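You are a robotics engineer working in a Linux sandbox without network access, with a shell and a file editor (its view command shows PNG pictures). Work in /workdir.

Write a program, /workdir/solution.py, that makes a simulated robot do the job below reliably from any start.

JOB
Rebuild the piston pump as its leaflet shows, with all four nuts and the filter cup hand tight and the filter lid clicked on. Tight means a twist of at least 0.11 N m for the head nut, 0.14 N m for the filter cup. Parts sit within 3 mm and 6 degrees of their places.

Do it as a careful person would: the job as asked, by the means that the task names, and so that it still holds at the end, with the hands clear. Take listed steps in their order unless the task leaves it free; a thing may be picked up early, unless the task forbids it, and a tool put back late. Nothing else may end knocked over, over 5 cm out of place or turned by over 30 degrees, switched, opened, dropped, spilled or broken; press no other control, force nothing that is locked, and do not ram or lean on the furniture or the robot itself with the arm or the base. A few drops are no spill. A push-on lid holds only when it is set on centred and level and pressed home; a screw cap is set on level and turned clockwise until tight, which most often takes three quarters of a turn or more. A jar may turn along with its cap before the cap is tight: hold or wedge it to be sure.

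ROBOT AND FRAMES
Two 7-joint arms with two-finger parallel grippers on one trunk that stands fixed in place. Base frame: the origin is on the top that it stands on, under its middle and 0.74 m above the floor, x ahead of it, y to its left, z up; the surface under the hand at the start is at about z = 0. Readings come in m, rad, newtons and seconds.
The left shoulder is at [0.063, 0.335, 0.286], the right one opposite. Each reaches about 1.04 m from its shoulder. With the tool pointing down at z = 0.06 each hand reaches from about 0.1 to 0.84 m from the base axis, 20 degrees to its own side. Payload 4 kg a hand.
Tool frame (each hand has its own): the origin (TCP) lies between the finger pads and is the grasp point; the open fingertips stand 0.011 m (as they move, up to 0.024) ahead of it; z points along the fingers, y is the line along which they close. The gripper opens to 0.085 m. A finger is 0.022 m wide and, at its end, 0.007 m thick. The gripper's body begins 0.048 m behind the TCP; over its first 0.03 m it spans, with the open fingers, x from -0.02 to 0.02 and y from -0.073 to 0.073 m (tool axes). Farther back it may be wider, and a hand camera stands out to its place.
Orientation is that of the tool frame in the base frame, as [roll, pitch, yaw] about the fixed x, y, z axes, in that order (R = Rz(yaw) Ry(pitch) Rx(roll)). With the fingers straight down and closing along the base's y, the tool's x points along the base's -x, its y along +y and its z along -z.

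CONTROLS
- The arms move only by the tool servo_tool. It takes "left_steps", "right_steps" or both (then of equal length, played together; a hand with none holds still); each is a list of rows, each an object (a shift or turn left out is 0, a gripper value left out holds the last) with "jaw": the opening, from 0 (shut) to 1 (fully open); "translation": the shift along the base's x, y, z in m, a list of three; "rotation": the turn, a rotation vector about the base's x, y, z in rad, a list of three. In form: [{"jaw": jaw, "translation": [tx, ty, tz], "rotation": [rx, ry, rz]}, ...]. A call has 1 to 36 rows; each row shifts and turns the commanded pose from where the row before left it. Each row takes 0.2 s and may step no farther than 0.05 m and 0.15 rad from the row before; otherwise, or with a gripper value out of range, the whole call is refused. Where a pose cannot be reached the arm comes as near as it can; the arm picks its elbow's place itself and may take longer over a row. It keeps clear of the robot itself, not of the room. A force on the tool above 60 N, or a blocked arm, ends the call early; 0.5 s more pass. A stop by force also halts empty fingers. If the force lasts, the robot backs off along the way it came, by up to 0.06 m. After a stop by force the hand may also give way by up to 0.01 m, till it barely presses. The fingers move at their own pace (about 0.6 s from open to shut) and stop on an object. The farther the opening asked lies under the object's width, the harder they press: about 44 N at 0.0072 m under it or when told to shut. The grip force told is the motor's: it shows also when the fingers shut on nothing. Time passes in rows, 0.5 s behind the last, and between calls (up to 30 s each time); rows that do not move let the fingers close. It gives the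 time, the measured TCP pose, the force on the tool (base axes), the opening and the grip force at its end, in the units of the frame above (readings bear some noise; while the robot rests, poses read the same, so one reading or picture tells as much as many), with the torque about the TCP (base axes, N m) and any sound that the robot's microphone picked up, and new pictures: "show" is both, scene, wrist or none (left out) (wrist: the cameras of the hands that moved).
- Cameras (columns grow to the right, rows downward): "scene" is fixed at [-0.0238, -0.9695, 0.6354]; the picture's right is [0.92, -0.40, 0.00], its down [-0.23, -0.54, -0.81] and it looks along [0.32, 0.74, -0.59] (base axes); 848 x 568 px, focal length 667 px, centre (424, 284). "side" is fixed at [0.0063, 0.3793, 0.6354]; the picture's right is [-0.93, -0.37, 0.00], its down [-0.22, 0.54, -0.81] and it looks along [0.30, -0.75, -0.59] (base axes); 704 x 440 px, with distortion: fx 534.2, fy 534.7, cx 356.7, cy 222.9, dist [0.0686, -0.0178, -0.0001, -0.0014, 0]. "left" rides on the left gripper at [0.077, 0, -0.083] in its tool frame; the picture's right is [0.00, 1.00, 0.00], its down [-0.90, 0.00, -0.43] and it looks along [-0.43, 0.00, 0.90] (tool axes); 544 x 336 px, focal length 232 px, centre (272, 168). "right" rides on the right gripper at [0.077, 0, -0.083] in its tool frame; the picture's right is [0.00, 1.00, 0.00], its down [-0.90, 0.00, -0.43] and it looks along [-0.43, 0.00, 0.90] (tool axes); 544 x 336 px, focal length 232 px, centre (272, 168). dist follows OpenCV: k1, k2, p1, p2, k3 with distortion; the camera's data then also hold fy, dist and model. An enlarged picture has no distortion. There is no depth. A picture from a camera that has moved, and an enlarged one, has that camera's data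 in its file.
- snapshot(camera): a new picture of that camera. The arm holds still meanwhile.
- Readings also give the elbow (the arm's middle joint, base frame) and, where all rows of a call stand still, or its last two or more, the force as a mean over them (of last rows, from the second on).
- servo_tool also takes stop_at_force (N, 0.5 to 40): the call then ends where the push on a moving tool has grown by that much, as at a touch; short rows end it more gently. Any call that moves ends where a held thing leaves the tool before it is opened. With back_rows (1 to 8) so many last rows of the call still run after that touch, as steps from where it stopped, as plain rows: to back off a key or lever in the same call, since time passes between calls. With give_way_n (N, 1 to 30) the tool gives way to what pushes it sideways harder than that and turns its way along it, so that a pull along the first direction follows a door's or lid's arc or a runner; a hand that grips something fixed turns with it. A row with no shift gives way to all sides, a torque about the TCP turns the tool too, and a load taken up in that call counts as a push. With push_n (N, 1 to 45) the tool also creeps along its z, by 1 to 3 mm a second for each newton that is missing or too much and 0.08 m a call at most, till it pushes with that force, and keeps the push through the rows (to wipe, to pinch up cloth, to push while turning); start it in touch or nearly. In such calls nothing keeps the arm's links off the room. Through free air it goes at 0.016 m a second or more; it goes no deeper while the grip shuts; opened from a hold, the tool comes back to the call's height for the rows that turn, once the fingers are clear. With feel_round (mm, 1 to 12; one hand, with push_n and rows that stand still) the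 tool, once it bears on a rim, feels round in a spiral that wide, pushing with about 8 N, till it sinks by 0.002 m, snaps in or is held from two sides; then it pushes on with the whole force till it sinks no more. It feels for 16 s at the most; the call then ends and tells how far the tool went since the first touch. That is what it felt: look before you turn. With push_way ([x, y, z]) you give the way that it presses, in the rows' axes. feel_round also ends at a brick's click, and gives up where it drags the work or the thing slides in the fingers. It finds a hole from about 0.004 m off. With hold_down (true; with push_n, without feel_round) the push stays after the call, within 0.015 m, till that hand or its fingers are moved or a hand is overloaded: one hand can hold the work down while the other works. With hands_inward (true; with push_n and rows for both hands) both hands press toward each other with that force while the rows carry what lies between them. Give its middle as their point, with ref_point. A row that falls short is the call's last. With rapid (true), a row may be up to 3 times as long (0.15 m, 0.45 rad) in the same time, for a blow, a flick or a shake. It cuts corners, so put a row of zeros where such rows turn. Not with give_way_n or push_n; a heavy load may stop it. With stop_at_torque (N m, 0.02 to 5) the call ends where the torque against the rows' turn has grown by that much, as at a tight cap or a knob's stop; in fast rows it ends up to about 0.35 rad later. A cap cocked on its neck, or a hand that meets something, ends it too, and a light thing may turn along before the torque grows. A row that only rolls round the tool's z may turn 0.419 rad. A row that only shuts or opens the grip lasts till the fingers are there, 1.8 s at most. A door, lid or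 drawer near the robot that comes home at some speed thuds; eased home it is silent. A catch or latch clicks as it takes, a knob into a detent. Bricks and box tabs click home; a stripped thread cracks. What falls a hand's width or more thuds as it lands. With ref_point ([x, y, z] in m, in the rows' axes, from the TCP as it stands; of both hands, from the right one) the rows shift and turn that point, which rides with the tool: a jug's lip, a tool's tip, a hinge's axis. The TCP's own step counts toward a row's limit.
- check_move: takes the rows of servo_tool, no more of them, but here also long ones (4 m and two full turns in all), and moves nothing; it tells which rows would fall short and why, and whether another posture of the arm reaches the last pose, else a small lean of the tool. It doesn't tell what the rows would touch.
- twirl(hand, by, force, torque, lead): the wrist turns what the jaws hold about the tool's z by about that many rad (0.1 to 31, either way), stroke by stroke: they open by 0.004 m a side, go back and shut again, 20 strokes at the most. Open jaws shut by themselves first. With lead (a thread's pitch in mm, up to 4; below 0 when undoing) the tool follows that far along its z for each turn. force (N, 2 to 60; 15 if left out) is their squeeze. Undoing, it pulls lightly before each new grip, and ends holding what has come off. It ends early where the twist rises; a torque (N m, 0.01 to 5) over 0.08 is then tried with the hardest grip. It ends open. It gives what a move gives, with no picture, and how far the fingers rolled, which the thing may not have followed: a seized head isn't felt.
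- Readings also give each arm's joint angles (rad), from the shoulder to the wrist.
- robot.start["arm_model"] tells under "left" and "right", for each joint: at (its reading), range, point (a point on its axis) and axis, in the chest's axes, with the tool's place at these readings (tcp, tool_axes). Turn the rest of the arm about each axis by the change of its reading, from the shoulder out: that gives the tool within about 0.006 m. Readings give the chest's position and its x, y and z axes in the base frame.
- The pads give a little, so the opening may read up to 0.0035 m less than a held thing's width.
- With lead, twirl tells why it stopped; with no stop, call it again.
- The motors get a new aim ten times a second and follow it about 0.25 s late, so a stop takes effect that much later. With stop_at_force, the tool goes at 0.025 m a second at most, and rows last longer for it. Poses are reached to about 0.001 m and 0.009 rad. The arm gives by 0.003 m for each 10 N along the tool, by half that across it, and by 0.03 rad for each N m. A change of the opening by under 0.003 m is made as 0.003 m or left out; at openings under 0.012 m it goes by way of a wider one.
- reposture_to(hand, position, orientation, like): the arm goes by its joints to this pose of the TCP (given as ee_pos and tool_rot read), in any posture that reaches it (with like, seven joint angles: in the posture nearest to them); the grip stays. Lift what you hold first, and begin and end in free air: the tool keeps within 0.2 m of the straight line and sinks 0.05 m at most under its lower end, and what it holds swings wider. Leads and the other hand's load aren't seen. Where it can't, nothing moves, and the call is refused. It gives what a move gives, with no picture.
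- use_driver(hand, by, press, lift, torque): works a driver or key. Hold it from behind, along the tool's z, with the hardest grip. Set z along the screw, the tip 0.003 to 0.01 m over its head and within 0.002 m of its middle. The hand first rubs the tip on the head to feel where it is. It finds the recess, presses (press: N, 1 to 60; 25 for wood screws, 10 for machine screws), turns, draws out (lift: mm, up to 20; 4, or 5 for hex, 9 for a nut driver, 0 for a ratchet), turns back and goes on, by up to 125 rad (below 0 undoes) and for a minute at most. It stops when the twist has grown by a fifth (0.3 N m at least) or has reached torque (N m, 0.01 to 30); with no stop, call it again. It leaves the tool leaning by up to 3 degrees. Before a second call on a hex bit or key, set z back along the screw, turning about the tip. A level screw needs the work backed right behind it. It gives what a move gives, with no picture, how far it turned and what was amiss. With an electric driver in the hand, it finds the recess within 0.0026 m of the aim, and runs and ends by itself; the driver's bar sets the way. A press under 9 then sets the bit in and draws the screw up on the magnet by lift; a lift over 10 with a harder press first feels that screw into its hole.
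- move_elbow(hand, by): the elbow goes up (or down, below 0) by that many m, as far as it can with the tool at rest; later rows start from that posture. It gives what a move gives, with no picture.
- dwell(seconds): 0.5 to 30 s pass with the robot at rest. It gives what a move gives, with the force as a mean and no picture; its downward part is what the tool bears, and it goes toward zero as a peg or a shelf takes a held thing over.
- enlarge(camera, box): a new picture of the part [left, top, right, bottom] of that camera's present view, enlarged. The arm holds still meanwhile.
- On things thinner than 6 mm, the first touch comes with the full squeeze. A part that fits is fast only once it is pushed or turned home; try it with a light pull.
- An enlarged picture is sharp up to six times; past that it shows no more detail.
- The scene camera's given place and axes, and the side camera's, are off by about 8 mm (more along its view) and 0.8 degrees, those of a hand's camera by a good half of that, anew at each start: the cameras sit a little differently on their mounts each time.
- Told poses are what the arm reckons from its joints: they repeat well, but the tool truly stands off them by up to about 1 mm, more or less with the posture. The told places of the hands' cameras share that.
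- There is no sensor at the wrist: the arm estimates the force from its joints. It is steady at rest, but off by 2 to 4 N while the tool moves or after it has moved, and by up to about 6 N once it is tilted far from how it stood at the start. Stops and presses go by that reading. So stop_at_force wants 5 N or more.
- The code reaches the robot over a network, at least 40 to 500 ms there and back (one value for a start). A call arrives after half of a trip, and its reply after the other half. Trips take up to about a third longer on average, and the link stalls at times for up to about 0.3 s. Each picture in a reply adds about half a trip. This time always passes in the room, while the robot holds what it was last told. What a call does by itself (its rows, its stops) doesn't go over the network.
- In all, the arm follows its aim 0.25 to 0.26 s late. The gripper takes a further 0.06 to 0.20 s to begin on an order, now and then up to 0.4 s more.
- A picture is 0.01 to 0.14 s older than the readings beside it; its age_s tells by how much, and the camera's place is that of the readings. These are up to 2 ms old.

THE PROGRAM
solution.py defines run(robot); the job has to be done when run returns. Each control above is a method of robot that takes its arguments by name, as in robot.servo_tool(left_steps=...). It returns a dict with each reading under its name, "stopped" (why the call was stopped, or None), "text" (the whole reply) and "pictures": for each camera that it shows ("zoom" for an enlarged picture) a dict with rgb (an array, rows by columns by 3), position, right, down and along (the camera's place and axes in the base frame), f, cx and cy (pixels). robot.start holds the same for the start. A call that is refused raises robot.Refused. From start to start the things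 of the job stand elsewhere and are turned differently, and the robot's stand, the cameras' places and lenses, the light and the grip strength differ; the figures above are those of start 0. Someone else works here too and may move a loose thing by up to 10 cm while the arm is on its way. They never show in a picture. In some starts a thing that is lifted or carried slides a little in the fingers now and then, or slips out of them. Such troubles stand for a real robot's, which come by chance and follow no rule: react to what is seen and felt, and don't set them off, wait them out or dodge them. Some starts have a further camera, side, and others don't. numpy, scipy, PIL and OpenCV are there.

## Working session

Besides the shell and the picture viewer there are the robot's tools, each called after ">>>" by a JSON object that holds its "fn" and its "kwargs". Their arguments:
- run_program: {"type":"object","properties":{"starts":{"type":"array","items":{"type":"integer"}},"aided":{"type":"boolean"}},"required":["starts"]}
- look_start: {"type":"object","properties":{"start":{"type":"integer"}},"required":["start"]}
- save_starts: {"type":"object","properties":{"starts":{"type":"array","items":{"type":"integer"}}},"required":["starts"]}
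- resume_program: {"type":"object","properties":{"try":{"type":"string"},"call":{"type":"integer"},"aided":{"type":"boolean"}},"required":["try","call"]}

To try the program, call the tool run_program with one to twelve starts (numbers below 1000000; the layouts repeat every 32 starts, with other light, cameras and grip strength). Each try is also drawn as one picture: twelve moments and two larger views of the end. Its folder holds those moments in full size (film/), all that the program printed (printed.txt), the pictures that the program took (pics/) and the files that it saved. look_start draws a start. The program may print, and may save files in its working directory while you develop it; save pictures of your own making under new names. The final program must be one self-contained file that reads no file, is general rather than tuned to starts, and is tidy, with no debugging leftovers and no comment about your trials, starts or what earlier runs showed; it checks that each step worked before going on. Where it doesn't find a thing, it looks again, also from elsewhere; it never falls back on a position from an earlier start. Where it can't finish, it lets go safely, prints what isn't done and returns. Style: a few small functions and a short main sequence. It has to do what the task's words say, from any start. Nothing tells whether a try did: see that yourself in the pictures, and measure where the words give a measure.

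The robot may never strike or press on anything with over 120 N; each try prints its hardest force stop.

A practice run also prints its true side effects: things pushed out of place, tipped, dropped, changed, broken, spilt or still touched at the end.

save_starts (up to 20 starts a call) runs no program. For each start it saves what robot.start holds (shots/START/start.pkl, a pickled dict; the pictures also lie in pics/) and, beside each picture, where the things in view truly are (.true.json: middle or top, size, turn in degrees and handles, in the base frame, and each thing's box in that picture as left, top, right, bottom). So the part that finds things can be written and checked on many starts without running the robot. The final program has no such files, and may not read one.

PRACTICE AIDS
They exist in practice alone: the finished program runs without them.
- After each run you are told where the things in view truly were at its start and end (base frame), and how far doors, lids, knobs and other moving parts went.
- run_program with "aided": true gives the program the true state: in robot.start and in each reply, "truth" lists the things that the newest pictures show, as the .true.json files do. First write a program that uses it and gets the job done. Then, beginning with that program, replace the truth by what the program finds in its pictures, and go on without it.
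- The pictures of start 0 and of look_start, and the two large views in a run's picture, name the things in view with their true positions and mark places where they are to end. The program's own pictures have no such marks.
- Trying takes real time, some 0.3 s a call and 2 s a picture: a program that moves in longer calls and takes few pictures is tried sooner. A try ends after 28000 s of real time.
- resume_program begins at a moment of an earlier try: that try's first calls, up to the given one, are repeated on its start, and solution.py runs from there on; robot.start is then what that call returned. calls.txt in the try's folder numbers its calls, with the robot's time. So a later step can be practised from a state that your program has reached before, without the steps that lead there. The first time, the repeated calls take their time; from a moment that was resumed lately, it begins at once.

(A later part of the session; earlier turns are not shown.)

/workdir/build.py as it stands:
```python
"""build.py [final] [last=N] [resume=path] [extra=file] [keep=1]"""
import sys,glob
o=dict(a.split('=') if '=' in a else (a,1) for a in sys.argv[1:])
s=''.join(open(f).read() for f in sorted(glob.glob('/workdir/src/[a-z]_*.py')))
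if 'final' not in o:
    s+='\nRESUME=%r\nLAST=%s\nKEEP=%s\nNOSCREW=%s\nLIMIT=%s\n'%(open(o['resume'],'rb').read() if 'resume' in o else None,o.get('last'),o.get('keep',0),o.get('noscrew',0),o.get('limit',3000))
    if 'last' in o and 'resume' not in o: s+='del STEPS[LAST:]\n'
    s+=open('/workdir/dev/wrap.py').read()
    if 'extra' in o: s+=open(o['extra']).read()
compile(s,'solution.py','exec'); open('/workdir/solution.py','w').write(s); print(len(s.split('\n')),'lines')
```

```bash
cd /workdir && sed -n 1,330p src/f_job.py
```

```text
# ---------------------------------------------------------------- the bench

# Polar stations (wrist distance, bearing, lean) from which the hand camera sees the whole bench.
SURVEY = [(290, -1.55, 0), (300, -0.9, 0), (370, -0.72, 0.33), (370, -0.2, 0.3), (300, -0.25, 0), (300, 0.4, 0),
          (363, 0.33, 0.33), (345, 0.8, 0.47), (389, 1.28, 0.3), (300, 1.05, 0), (270, 1.72, 0)]
WIDE = (136, 32, 408, 200)
HOVER = 60


class Bench:
    """What the robot knows of the pump and the things round it, and how the hand moves among them."""

    def __init__(self, arm):
        self.arm, self.pump, self.things, self.surveys = arm, Thing(CRANKCASE, None), [], 0
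        self.load = self.taken = None        # the thing in the fingers, and how it sat there at first (tool frame)
        self.fixed, self.wall, self.calibrated = [POLE], None, False
        self.lost = {}                       # for each kind, the place where such a part went missing
        self.wanted, self.tried = list(PARTS), []        # tried: the things that the hand has set out to pick up
        self.failed = []                     # the tool poses in which the hand has failed in the present step

    def survey(self, sought=None):
        """Looks the whole bench over, each time from other places, and closely where the sought part went missing."""
        for _ in range(4):
            turn, height = ((0, 400), (-0.22, 370), (0.2, 385))[self.surveys % 3]
            self.surveys += 1
            views = self.sweep(turn, height)
            if not self.find_pump(views):
                continue
            views += self.look_round(self.pump.middle)
            views += self.look_round(self.lost[sought]) if sought in self.lost else []
            if self.calibrated or self.calibrate(views):
                return self.take_stock(views, sought)
        raise Trouble("the crankcase was not found")

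    def take_stock(self, views, sought):
        leaflet = find_leaflet(views, self.pump.where)
        for view in views:
            view.screens += leaflet + [self.pump, POLE]
        parts = [part for part in find(views, self.wanted) if self.pump.distance([part.middle]) > 0]
        self.things = leaflet + parts + find(views, [NUT_BLOCK]) + find(views, [PISTON_BLOCK])
        if sum(part.kind is sought and part.score > 0.6 for part in parts) < self.wanted.count(sought):
            known = [thing for thing in self.obstacles() if thing.score > 0.55 and thing.kind in PARTS and
                     thing.kind is not sought]
            self.things += find_tumbled(views, sought, self.pump, known + leaflet + [POLE])

    def sweep(self, turn, height):
        arm, views = self.arm, []
        arm.swing(arm.raised(arm.station(), height))
        arm.grip(OPEN)
        arm.relax()
        for radius, way, lean in SURVEY[::1 if arm.station()[1] < 0 else -1]:
            arm.swing((radius, min(way + turn, 1.72), height, 0, lean))
            views.append(arm.picture(WIDE))
        return views

    def find_pump(self, views):
        found = [thing for view in views for thing in find([view], [self.pump.kind]) if thing.score > 0.35]
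        if found:
            best = max(found, key=lambda thing: thing.score)
            turn = 0 if self.pump.where is None else round(wrap(self.pump.yaw - best.yaw) / np.pi) * np.pi
            self.pump.where = moved(best.where, turn=turn * UP)
            self.wall = self.wall or Thing(WALL, pose(best.where[:3, 3]))
        return bool(found)

    def look_round(self, spot):
        """Views of this spot from three sides, or from as near to it as the hand can get."""
        views = []
        for side, height in ((2.0, 250), (0, 205), (-2.0, 250)):
            yaw = bearing(spot - self.arm.shoulder) + side
            options = [(np.hypot(x, y), OPEN, hand_pose((spot[0] + x, spot[1] + y, height), yaw))
                       for x in range(-150, 151, 50) for y in range(-150, 151, 50)]
            with contextlib.suppress(Trouble):
                self.travel(choose(self, options, least=15))
            views.append(self.arm.picture((136, 52, 408, 220)))
        return views

    def calibrate(self, views):
        """Finds how the camera sits on the hand, from views of the crankcase all round and one of the fingers.

        The black pulley then tells which way round the crankcase stands.
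        """
        arm, pump = self.arm, self.pump
        arm.camera = arm.camera @ told_offset(views)
        arm.grip(15)
        shape, front = pads(arm.width), (10, 0, 12)
        own = arm.close_up(apply(arm.tool, np.vstack(shape.corners)), 12)
        own.screens = []
        hand, score = fit_near(own, shape, own.tool)
        mount, where = fit_mount([view for view in views if view.shows(pump.where[None, :3, 3])[0]], pump.kind.shape,
                                 pump.where, apply(inv(arm.camera), front), apply(inv(own.camera) @ hand, front))
        self.calibrated = score > 0.5 and all(refine([view], pump.kind.shape, where)[1] > 0.35 for view in views[-3:])
        if self.calibrated:
            for view in views:
                view.camera = view.told @ mount
            wheel = PULLEY.shape.middle + [(x, 0, z) for x in (-16, 0, 16) for z in (5, 20)]
            ways_round = where, moved(where, turn=np.pi * UP)
            arm.mount, pump.where = mount, min(ways_round, key=lambda way: brightness(views[-3:], apply(way, wheel)))
        return self.calibrated

    def best(self, kind):
        """The likeliest thing of this kind.

        One far from the pump and from where such a part went missing may belong to another kit, a small one above all.
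        """
        def rank(thing):
            haunts = (self.pump.middle, 335), (self.lost.get(kind, self.pump.middle), 140)
            beyond = max(min(norm((thing.middle - place)[:2]) - radius for place, radius in haunts), 0)
            return thing.score - beyond / 600 - (kind in (NUT, VALVE)) * min(beyond / 60, 0.25)

        def tries(thing):
            return sum(other.kind is kind and other.covers(thing) for other in self.tried)

        found = [thing for thing in self.things if thing.kind is kind and rank(thing) > 0.28 + 0.05 * bool(tries(thing))
                 and min(norm((thing.middle - self.arm.shoulder)[:2]), self.wall.distance([thing.middle])) > 95]
        return max(found, key=lambda thing: rank(thing) - 0.1 * tries(thing), default=None)

    def obstacles(self):
        return self.things + self.fixed + [self.pump, Thing(PULLEY, self.pump.where), self.wall]

    def gaps(self, points, but=None):
        """How far the points keep from the bench's top and from each thing near them."""
        low, high = points.min(0), points.max(0)
        things = [thing for thing in self.obstacles() if thing.score > (0.45 if thing.kind in PARTS else 0.35)
                  and norm(np.clip(thing.middle, low, high) - thing.middle) < thing.kind.shape.radius + 25
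                  and not (but and thing.kind in PARTS and thing.covers(but))]
        return np.array([low[2]] + [thing.distance(points) for thing in things])

    def route(self, goal, opening):
        """Polar stations that lead over everything in the way to above the pose. The hand rolls without lean."""
        arm = self.arm
        points = hand_points(round(max(arm.width, opening or 0)))
        if self.load:
            points = np.r_[points, self.load.corners]
        ends = [arm.station(), arm.polar(goal)]
        if abs(ends[1][3] - ends[0][3]) > 1.5:
            ends[1:1] = [end * (1, 1, 1, 1, 0) for end in ends]
        for height in range(int(self.pump.kind.shape.top + points[:, 2].max()) + 18, 400, 30):
            stations = [arm.raised(end, height) for end in ends]
            if all(self.gaps(apply(tool, points)).min() > 15 for tool in arm.arc(stations)):
                break
        return stations

    def travel(self, goal, opening=None):
        """Moves to above the pose, and comes down to it feeling for what isn't known."""
        arm = self.arm
        arm.relax()
        stations = self.route(goal, opening)
        arrived = arm.swing(*stations, opening=opening)
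        if arrived and arm.relax():
            arrived = arm.swing(stations[-1])
        if arrived and stations[-1][2] > goal[2, 3] + 5:
            arrived = arm.swing(arm.polar(goal), stop_at_force=14)
        self.check_load()
        if not arrived or norm((goal - arm.tool)[:3, 3]) > 12:
            self.failed.append(goal)
            raise Trouble("the hand's way was blocked")

    def check_load(self):
        if self.load and not self.arm.holds(self.load.width(np.eye(4)), 9):
            kind, self.load = self.load.kind, None
            self.lost[kind] = self.arm.tool[:3, 3]
            raise Trouble(f"the {kind.name} left the fingers")

    def release(self):
        self.load = None
        self.arm.grip(self.arm.width + 9)

    def measure_load(self):
        """Looks how the load sits in the fingers, in which it may have slid and turned. Gives the tool's pose."""
        self.check_load()
        load, shape = self.load, self.load.kind.shape
        view = self.arm.close_up(apply(self.arm.tool, load.corners), 8)
        view.screens.append(self.pump)
        last, held = view.tool @ load.where, view.tool @ self.taken
        where, load.score = refine([view], shape, search(view, shape, [last], 5), FREE, held=held)
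        if load.score < 0.55:
            slid = [search(view, shape, [moved(held, -drop * UP, turn * view.tool[:3, 1])
                                         for turn in np.arange(-3, 4) * 0.1], 1) for drop in np.arange(-6, 18, 1.5)]
            fits = [refine([view], shape, guess, FREE, held=held) for guess in slid]
            other, score = max(fits, key=lambda fit: fit[1])
            if score > load.score + 0.03:
                where, load.score = other, score
        if load.score > 0.33:
            load.where = inv(view.tool) @ where
        return view.tool

    def measure_pump(self, *screens):
        """Fits the pump's pose from close by and gives the view. Where it has been moved, finds it again."""
        arm, pump = self.arm, self.pump
        top = pump.kind.shape.top
        view = arm.close_up(apply(pump.where, [(*corner, z) for corner in DECK for z in (top - 84, top + 10)]), 10)
        view.screens += screens
        where, score = refine([view], pump.kind.shape, search(view, pump.kind.shape, [pump.where], 6), FLAT)
        view.screens = view.screens[:1]
        if score > 0.4:
            pump.where = where
            return view
        arm.swing(arm.raised(arm.station(), 340))
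        if not self.find_pump([arm.picture((70, 0, 474, 250))]):
            self.survey()


# ---------------------------------------------------------------- picking up

def with_tips_at(tips, thing):
    return tips @ pose(-fingertip(thing.width(tips)) * UP)


def kept_above(tips, thing, down, margin):
    """The fingertips' pose, drawn back so that they keep off what the thing stands on, or will, with that side down."""
    reach = np.abs(down @ tips[:3, :2]) @ (11.25, thing.width(tips) / 2 + 13)
    return moved(tips, -max(tips[:3, 3] @ down + reach + margin - (thing.corners @ down).max(), 0) * down)


def spins(kind):
    """The turns about its axis at which a thing can be gripped, each with a cost."""
    return [(spin, 12 * (kind is NUT) * abs(np.sin(3 * spin)))
            for spin in np.arange(0, 6.2, QUARTER if kind.period == np.pi else np.pi / 12)]


def upright_grasps(thing):
    """Tool poses with the fingers on both sides of the thing. A leaning finger holds with its lower corner."""
    leans = (0.12, -0.12, 0.22, -0.22, 0.3, -0.3, 0.38, -0.38, 0.46, 0.54, 0.62, 0.7, -0.56, -0.7, 0.85, 1)
    holds = [(0, 0), (0, 6), (0, -6)] + [(lean, np.clip(20 * lean, -6, 6)) for lean in leans]
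    for (spin, cost), (lean, across) in itertools.product(spins(thing.kind), holds):
        tips = thing.where @ hand_pose((thing.kind.tips + 5 * abs(np.sin(lean))) * UP, spin, lean)
        cost += abs(across) / 2 + 40 * (not -0.4 < lean < 0.8) + 100 * abs(tips[2, 1])
        yield with_tips_at(kept_above(tips @ pose((across, 0, 0)), thing, -UP, 0.6), thing), cost


def righting_grasps(thing):
    """Tool poses for a fallen thing. Fingers that lean over it can turn it by up to a quarter; others only move it.

    A round one that lies close beside something tall can also be taken with the hand tipped away from that.
    """
    kind, middle = thing.kind, thing.middle
    straights = [thing.where @ hand_pose(kind.shape.middle, spin) for spin, _ in spins(kind)]
    slope = min(abs(straight[2, 1]) for straight in straights)
    holds = [(lean, rise, 5 * np.sin(lean)) for lean in (1.1, 1, 0.7, 0.35, 0, -0.2, -0.36) for rise in (-6, -2, 15)]
    holds += [(lean, -4, across) for lean in (0.35, 0.15, 0, -0.15, -0.36) for across in (9, -9)]
    for straight, (lean, rise, across) in itertools.product(straights, holds):
        tipped = abs(straight[2, 1]) - slope
        if tipped > (0.15 if kind.period else 0.52) or thing.body[:, 2].max() < middle[2] + rise + 5:
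            continue
        tilt = wrap(lean_of(straight) - 0.3) + 0.3
        turn = tilt if tilt < 1.85 else tilt - QUARTER
        turn *= abs(lean - turn) < 0.72
        tips = moved(straight @ pose(turn=(0, lean - tilt, 0)), rise * UP + across * heading(yaw_of(straight)))
        down = tips[:3, :3] @ (-np.sin(lean - turn), 0, np.cos(lean - turn))
        tips = kept_above(tips, thing, down, kind.tips + 6 if kind is PISTON and turn == tilt else 1)
        cost = 6 + rise + 15 * (abs(across) > 5) + 40 * abs(straight[2, 1]) + (25 * abs(lean - turn) if turn else 100)
        yield with_tips_at(kept_above(tips, thing, -UP, 1.2), thing), cost + 50 * (tipped > 0.15)


def grasps(thing):
    """The tool poses in which the thing can be gripped, each with a cost."""
    return righting_grasps(thing) if thing.tilt > 0.45 else upright_grasps(thing)


def choose(bench, options, but=None, least=1.2):
    """Of these options (cost, opening, tool poses), the first pose of the easiest that keeps clear of other things."""
    arm, roll = bench.arm, bench.arm.station()[3]

    def crowding(opening, tool):
        floor, *gaps = bench.gaps(apply(tool, hand_points(round(opening))), but)
        if floor < 0.5 or min(gaps, default=least) < least:
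            return np.inf
        return min((np.maximum(14 - np.array(gaps), 0) ** 2).sum() / 12, 30) + 30 * max(1 - min(gaps, default=1), 0)

    def doubt(tool):
        return sum(15 * (tool[:3, 1] @ other[:3, 1]) ** 4 + 15 * (norm(turn_between(tool, other)) < 0.3)
                   for other in bench.failed if norm((tool - other)[:2, 3]) < 40)

    def cheapest(entries, count):
        return sorted((entry for entry in entries if entry[0] < np.inf), key=lambda entry: entry[0])[:count]

    options = cheapest(((cost + sum(map(arm.strain, tools)) + doubt(tools[0]) + abs(arm.polar(tools[0])[3] - roll),
                         opening, tools) for cost, opening, *tools in options), 320)
    for _, opening, tools in cheapest(((cost + sum(crowding(opening, tool) for tool in tools), opening, tools)
                                       for cost, opening, tools in options), 30):
        if all(arm.reaches(*bench.route(tool, opening), arm.polar(tool)) for tool in tools):
            return tools[0]
    raise Trouble("the hand finds no way to the place")


def recognise(bench, thing):
    """Makes sure of a thing from close by. Gives the tool's pose."""
    view, kind = bench.arm.close_up(thing.corners, 13), thing.kind
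    view.screens.append(bench.pump)
    if thing.foot < 20:
        seen = identify([view], kind, thing.middle, thing.yaw, 10, kind.tilts)
        where, score = refine([view], kind.shape, seen.where)
        seen.score = score * (norm((where - seen.where)[:3, 3]) < 6)
    else:
        seen = Thing(kind, *refine([view], kind.shape, search(view, kind.shape, [thing.where], 3)))
    if kind in BULKY and (seen.score < 0.62 or thing.tilt > 0.1):
        seen = max(seen, tumbled([view], thing, 12), key=lambda one: one.score + 0.05 * (one is seen))
    if seen.score < 0.42 - 0.02 * seen.tilt:
        bench.things.remove(thing)
        bench.lost.setdefault(kind, thing.middle)
        raise Trouble(f"the {kind.name} is not where it was seen")
    thing.where = seen.where
    return view.tool


def as_gripped(thing, tool):
    """The thing's pose in the tool frame, once the fingers have centred it and turned it square to them."""
    held = inv(tool) @ thing.where
    spin = bearing(held[1]) - QUARTER
    held = held @ pose(turn=(wrap(4 * spin) / 4 if thing.kind.period == np.pi else spin) * UP)
    return moved(held, (0, -apply(held, thing.kind.shape.middle)[1], 0))


def pick(bench, thing):
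    """Hovers over the thing and takes it. Where a finger meets something, it tries another way round."""
    arm, kind, above = bench.arm, thing.kind, None

    def far(tool):
        return above is None or norm(turn_between(above, tool)) > 0.6

    def option(tool, cost=0):
        width = thing.width(tool)
        lengthwise = 60 if kind is CYLINDER else 15        # held so, the cylinder can be moved but not put on
        cost += lengthwise * (width > 70) + 10 * far(tool) if width < OPEN - 3 else np.inf
        return cost, min(width + 12, OPEN), tool

    bench.tried.append(thing)
    for _ in range(8):
        tool = choose(bench, itertools.starmap(option, grasps(thing)), thing, least=-9)
        width, opening, up = thing.width(tool), option(tool)[1], UP - tool[2, 1] * tool[:3, 1]
```

```bash
cd /workdir && sed -n 330,660p src/f_job.py
```

```text
        width, opening, up = thing.width(tool), option(tool)[1], UP - tool[2, 1] * tool[:3, 1]
        if far(tool):
            bench.travel(moved(tool, HOVER * up), opening)
            above = recognise(bench, thing)
            continue
        free = arm.glide(moved(tool, 25 * up), above, stop_at_force=12) and arm.shift(-25 * up, step=5, stop_at_force=8)
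        if free or arm.tool[2, 3] < tool[2, 3] + 1.5:
            arm.grip(width - 12)
            if arm.holds(width):
                bench.taken = as_gripped(thing, arm.close_up(thing.corners, 8).tool)
                bench.load = Thing(kind, bench.taken)
                bench.things.remove(thing)
                if kind is PLATE and 8 < thing.foot < 20:
                    bench.fixed.append(Thing(PLATE_REST, PLATE_REST.resting(thing.middle * (1, 1, 0), thing.yaw)))
                arm.shift(40 * up, step=15)
                return bench.check_load()
            arm.grip(opening)
        arm.shift(HOVER * up)
        bench.failed.append(tool)
        above = None
    raise Trouble(f"the {kind.name} could not be gripped")


def free_spots(bench, room):
    """The places round the pump that have most room, each with a cost for what it lacks of this much."""
    things = [thing for thing in bench.obstacles() if thing.score > 0.35]
    grid = bench.pump.where[:3, 3] + list(itertools.product(range(-200, 161, 40), range(-260, 261, 40), [0]))
    found = [(max(room - min(thing.distance([at + 5 * UP]) for thing in things), 0), at)
             for at in grid if 260 < norm((at - bench.arm.shoulder)[:2]) < 600]
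    return sorted(found, key=lambda spot: spot[0])[:24]


def ways_to_lay(bench):
    """Options for putting the load on a free spot: upright if the grip allows, else so that it can be righted next."""
    load, opening = bench.load, bench.arm.width + 9
    upright, places = np.arctan2(load.where[0, 2], -load.where[2, 2]), free_spots(bench, load.kind.shape.radius + 40)
    for tilt in np.array([0, 1, -1, 2]) * QUARTER:
        if not -0.75 < wrap(upright + tilt) < 1.2 or (load.kind is PISTON and not tilt):
            continue
        tool = hand_pose((0, 0, 0), 0, wrap(upright + tilt))
        laid = Thing(load.kind, tool @ load.where)
        regrip = inv(tool) @ min(grasps(laid), key=lambda grasp: grasp[1] + laid.width(grasp[0]))[0]
        for (cost, at), yaw in itertools.product(places, np.arange(12) * np.pi / 6):
            tool = hand_pose((0, 0, 0), yaw, wrap(upright + tilt))
            laid = Thing(load.kind, tool @ load.where)
            tool = moved(tool, at - (*laid.middle[:2], laid.foot))
            if tilt:
                yield cost / 2, opening, tool, tool @ regrip
            else:
                yield cost / 2, opening, tool


def set_down(bench):
    """Puts the load on the bench, so that it can be gripped in another way."""
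    arm, load = bench.arm, bench.load
    bench.measure_load()
    bench.travel(moved(choose(bench, ways_to_lay(bench)), 25 * UP))
    laid = Thing(load.kind, bench.measure_load() @ load.where)
    arm.shift(-(laid.foot + 3) * UP, step=2, stop_at_force=9)
    bench.check_load()
    bench.things.append(Thing(load.kind, arm.tool @ load.where))
    bench.failed.append(arm.tool)
    bench.release()
    arm.shift(HOVER * UP, step=10)


# ---------------------------------------------------------------- putting together

FIRST_ROLL, STROKE = 2.6, 5 * np.pi / 3       # after such a stroke back, the fingers meet a nut's flats again


@dataclass
class Step:
    kind: Kind
    seat: tuple             # where the part's foot ends, in the pump's frame
    entry: float            # the foot's height where it first meets the pump
    release: float          # and where the fingers let go
    fasten: object = None
    put_in: bool = False
    turn: float = 0         # how the part is turned on its seat


def placing_pose(bench, step, height, turn=None):
    """The tool pose that puts the load's foot over its seat at this height."""
    seat = pose((*step.seat[:2], height), (step.turn if turn is None else turn) * UP)
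    return bench.pump.where @ seat @ inv(bench.load.where)


def ways_to_place(bench, step):
    """Options for putting the load in. A part that has just been righted is stood up and looked at first."""
    for quarter in range(0, 4, 2 if step.release < 120 else 1):
        tool = placing_pose(bench, step, step.release, quarter * QUARTER)
        if (-0.7 if step.kind is PISTON else -0.42) < lean_of(tool) < 0.8:
            yield 20 * (quarter % 2), bench.arm.width + 9, tool


def fetch(bench, step):
    """Gets the step's part into the fingers, in a grip with which it can be put in."""
    for _ in range(7):
        if not bench.load:
            if not bench.best(step.kind):
                raise Trouble(f"no {step.kind.name} was found")
            pick(bench, bench.best(step.kind))
        try:
            tool = choose(bench, ways_to_place(bench, step))
            step.turn = round(bearing((inv(bench.pump.where) @ tool @ bench.load.where)[:, 0]) / QUARTER) * QUARTER
            return
        except Trouble:
            set_down(bench)
    raise Trouble(f"the {step.kind.name} cannot be held so that it goes in")


def bring(bench, step):
    """Carries the load to the pump and lines it up just over its place."""
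    arm, clear = bench.arm, max(bench.pump.kind.shape.top + 16, step.entry + 10)
    for _ in range(4):
        above = placing_pose(bench, step, clear)
        bench.travel(moved(above, -50 * heading(yaw_of(above))))
        tool = bench.measure_load()
        if bench.load.score < 0.33:
            raise Trouble(f"the {step.kind.name} was not recognised in the fingers")
        if bench.measure_pump(Thing(step.kind, tool @ bench.load.where)):
            break
    else:
        raise Trouble("the pump was not recognised")
    above = placing_pose(bench, step, clear)
    arm.glide(above, tool)
    arm.glide(placing_pose(bench, step, step.entry + 4), above, stop_at_force=10)


def line_up(bench, step, height):
    """Corrects the hand's pose until the load is seen straight over its seat."""
    for _ in range(4):
        tool = bench.measure_load()
        goal = placing_pose(bench, step, height)
        shift, turn = (goal - tool)[:3, 3], turn_between(tool, goal)
        if norm(shift[:2]) < 0.45 and norm(turn) * step.kind.shape.radius < 0.6:
            return
        bench.arm.shift(0.8 * shift, 0.8 * turn)


def lower(bench, step):
    """Lowers the load into its place. Where it catches, it feels round for the way or lines up anew."""
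    arm, overrun = bench.arm, 0 if step.kind in (PISTON, FILTER) else 3

    def to_go():
        bench.check_load()
        return (inv(bench.pump.where) @ arm.tool @ bench.load.where)[:3, 3] - (*step.seat[:2], step.release)

    def undisturbed():
        before = bench.load.corners
        bench.measure_load()
        return bench.load.score > 0.33 and np.abs(bench.load.corners - before).max() < 2

    line_up(bench, step, step.entry + 4)
    for attempt in range(5):
        free = arm.shift(-min(to_go()[2] + overrun, 8) * UP, step=1, stop_at_force=7)
        if free and to_go()[2] > 5:
            free = undisturbed() and arm.shift((3 - to_go()[2]) * UP, step=5, stop_at_force=12)
        if free and to_go()[2] + overrun > 1:
            arm.shift(-(to_go()[2] + overrun) * UP, step=1, stop_at_force=7)
        bench.measure_load()
        gap, guided = to_go()[2], step.entry - step.release - 6        # from there on it slides home by itself
        if gap < max(2 + (attempt > 1), min(guided, 8 + 12 * attempt)) and norm(to_go()[:2]) < 3:
            return
        if max(guided, 2) < gap < guided + 7.5 and attempt % 2:
            arm.play([{}, {}], push_n=9, feel_round=3, push_way=[0, 0, -1])
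        else:
            arm.shift(5 * UP)
            line_up(bench, step, to_go()[2] + step.release)
    raise Trouble(f"the {step.kind.name} does not go into its place")


def seen_on_pump(bench, step, height):
    """Draws the hand back and looks for the part over its seat. Gives it, and whether it is down at this height."""
    arm, kind, shape, seen = bench.arm, step.kind, CROWN if step.kind is PISTON else step.kind.shape, []
    for turn in (0, 0.9, -0.9):
        seat = bench.pump.where @ pose(step.seat)
        goal = hand_pose(apply(seat, (0, 0, max(step.entry - step.seat[2], 10) + 75)), yaw_of(arm.tool) + turn)
        arm.shift(max(goal[2, 3] - arm.tool[2, 3], 0) * UP)
        if turn or abs(lean_of(arm.tool)) > 0.15 or norm((goal - arm.tool)[:2, 3]) > 30:
            bench.travel(choose(bench, [(0, arm.width, moved(goal, turn=k * UP)) for k in (0, 2, -2)]))
        view = bench.measure_pump(Thing(kind, seat))
        if not view:
            continue
        view.screens += [] if kind is PISTON else [bench.pump]
        guesses = [bench.pump.where @ pose((*step.seat[:2], foot), spin * UP)
                   for foot in np.arange(step.seat[2], step.entry + 3, 1.5)
                   for spin in np.arange(6 if kind is NUT else 1) * np.pi / 18]
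        where, score = refine([view], shape, search(view, shape, guesses, 1), reaches=(3, 2, 2))
        if score > 0.45 and norm(apply(inv(bench.pump.where), where[:3, 3])[:2] - step.seat[:2]) < 2.5:
            seen.append(where)
            if np.mean(seen, 0)[2, 3] < height + 3:
                return Thing(kind, where), True
    if not seen:
        step.put_in = False
        raise Trouble(f"the {kind.name} is not seen on the pump")
    return Thing(kind, seen[-1]), False


def stroke(arm, kind, pitch, free):
    """Turns the gripped part clockwise as far as the wrist goes: the free turn in one go, then bit by bit.

    Tells whether it is tight. The cup then stops the turn again and again; a nut's corners pry the fingers apart.
    """
    narrowest, stops = arm.width, 0
    options = {} if kind is NUT else {"stop_at_torque": 0.35}
    for _ in range(20):
        room = arm.station()[3] - (FIRST_ROLL - STROKE)
        if room < 0.15:
            return False
        turn = min(room, max(free, np.pi / 6))
        stops = 0 if arm.shift(-turn * pitch * (free > 0) * UP, -turn * UP, swing=0.21, **options) else stops + 1
        if arm.fell_short:
            break
        free -= room - (arm.station()[3] - (FIRST_ROLL - STROKE))
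        narrowest = min(narrowest, arm.width)
        if stops == 3 or (kind is NUT and arm.width > narrowest + 0.95):
            return True
    arm.grip(arm.width + 12)
    raise Trouble(f"the wrist could not turn the {kind.name}")


def screw_down(bench, step, part):
    """Screws the part down, stroke by stroke, until it is tight."""
    arm, kind, size = bench.arm, step.kind, part.width(part.where)
    pitch, tips = (1 / (2 * np.pi), 9) if kind is NUT else (1.5 / (2 * np.pi), 15)      # pitch per rad
    foot = np.clip(part.foot + 1.5, step.seat[2], step.release)
    free = (foot - step.seat[2]) / pitch - 1.2
    radius, way = arm.polar(hand_pose(part.middle, 0))[:2]
    roll = FIRST_ROLL - (way + FIRST_ROLL - part.yaw) % (kind.period or 0.01)
    station = np.array([radius, way, foot + tips + fingertip(size), roll, 0])
    arm.relax()
    arm.swing(arm.raised(station, arm.tool[2, 3]), opening=size + 12)
    arm.swing(station, stop_at_force=12)
    for _ in range(int(free / STROKE) + 5):
        arm.grip(size - 12)
        if not arm.holds(size):
            arm.grip(size + 12)
            raise Trouble(f"the {kind.name} could not be gripped for turning")
        tight = stroke(arm, kind, pitch, free)
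        arm.grip(size + 12)
        if tight:
            return
        arm.shift(0 * UP, STROKE * UP, swing=0.21)
        free, roll = free - (roll - FIRST_ROLL + STROKE), FIRST_ROLL
    raise Trouble(f"the {kind.name} does not get tight")


def press_home(bench, step, part):
    """Presses on the lid's middle with the shut fingertips until it has clicked."""
    arm = bench.arm
    top = apply(part.where, (0, 0, 18))
    bench.travel(hand_pose(top + (fingertip(0) + 12) * UP, yaw_of(arm.tool)), 0)
    for force in (32, 40):
        arm.shift(-30 * UP, step=1.6, stop_at_force=force)
        arm.shift(15 * UP, step=5)
        if "snap" in arm.heard:
            return
    raise Trouble("the lid did not click")


STEPS = ([Step(CYLINDER, (0, 0, 50), 134, 50), Step(PISTON, (0, 0, 24), 55, 47), Step(PLATE, (0, 0, 94), 134, 94)]
         + [Step(VALVE, (*pocket, 98), 102, 98) for pocket in POCKETS] + [Step(HEAD, (0, 0, 102), 134, 102)]
         + [Step(NUT, (*stud, 122), 134, 128, screw_down) for stud in STUDS]
         + [Step(CUP, (0, 0, 128), 137, 133, screw_down), Step(FILTER, (0, 0, 139), 158, 141.5),
            Step(LID, (0, 0, 153), 158, 154, press_home)])


def install(bench, step):
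    """Puts the step's part in, unless it is there already, fastens it and checks that it sits in its place."""
    if bench.load or not step.put_in:
        step.put_in = False
        fetch(bench, step)
        bring(bench, step)
        step.put_in, bench.arm.heard = True, ""        # even if it slips now, it may drop into its place
        lower(bench, step)
        bench.release()
    part, down = seen_on_pump(bench, step, step.release if step.fasten else step.seat[2])
    if not down:
        step.put_in = False
        bench.things.append(part)
        pick(bench, part)
        raise Trouble(f"the {step.kind.name} caught on its way down")
    if step.fasten:
        step.fasten(bench, step, part)
        part, down = seen_on_pump(bench, step, step.seat[2])
        if not down:
            raise Trouble(f"the {step.kind.name} is not down on its seat")
    spin = part.yaw - bench.pump.yaw if step.kind is NUT else 0
    bench.pump.add(Thing(step.kind, bench.pump.where @ pose(step.seat, spin * UP)))
    bench.wanted.remove(step.kind)


def persevere(bench, step):
    """Does the step. After trouble it looks the bench over and tries again, in the end with a new grip."""
    bench.failed = []
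    for attempt in range(7):
        try:
            if attempt > 1 and bench.load:
                step.put_in = False
                set_down(bench)
            if attempt and not bench.load and not step.put_in:
                bench.survey(step.kind)
            return install(bench, step)
        except (Trouble, bench.arm.robot.Refused) as trouble:
            print(f"Trouble: {trouble}.")
    raise Trouble(f"the {step.kind.name} could not be fitted")


def park(arm):
    """Swings the idle arm out of the way."""
    here = arm.raised(arm.station(), 390) - (40, 0, 0, 0, 0)
    arm.swing(here, (400, 0.9, 400, here[3], 0))


def run(robot):
    bench, steps = Bench(Arm(robot, "right")), list(STEPS)
    try:
        park(Arm(robot, "left"))
        bench.survey()
        while steps:
            persevere(bench, steps[0])
            steps.pop(0)
    except (Trouble, robot.Refused) as trouble:
        print(f"Stopped: {trouble}. Not done: {', '.join(step.kind.name for step in steps)}.")
        if bench.load:
            with contextlib.suppress(Trouble, robot.Refused):
                set_down(bench)
    bench.arm.swing(bench.arm.raised(bench.arm.station(), 320))
```

```bash
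cd /workdir && python build.py final && wc solution.py && python -m pyflakes solution.py 2>/dev/null; python -c "import solution" && tail -5 solution.py && cp solution.py final_061.py && cp -r src src_061
```

```text
1439 lines
 1438  9231 72361 solution.py
        print(f"Stopped: {trouble}. Not done: {', '.join(step.kind.name for step in steps)}.")
        if bench.load:
            with contextlib.suppress(Trouble, robot.Refused):
                set_down(bench)
    bench.arm.swing(bench.arm.raised(bench.arm.station(), 320))
```

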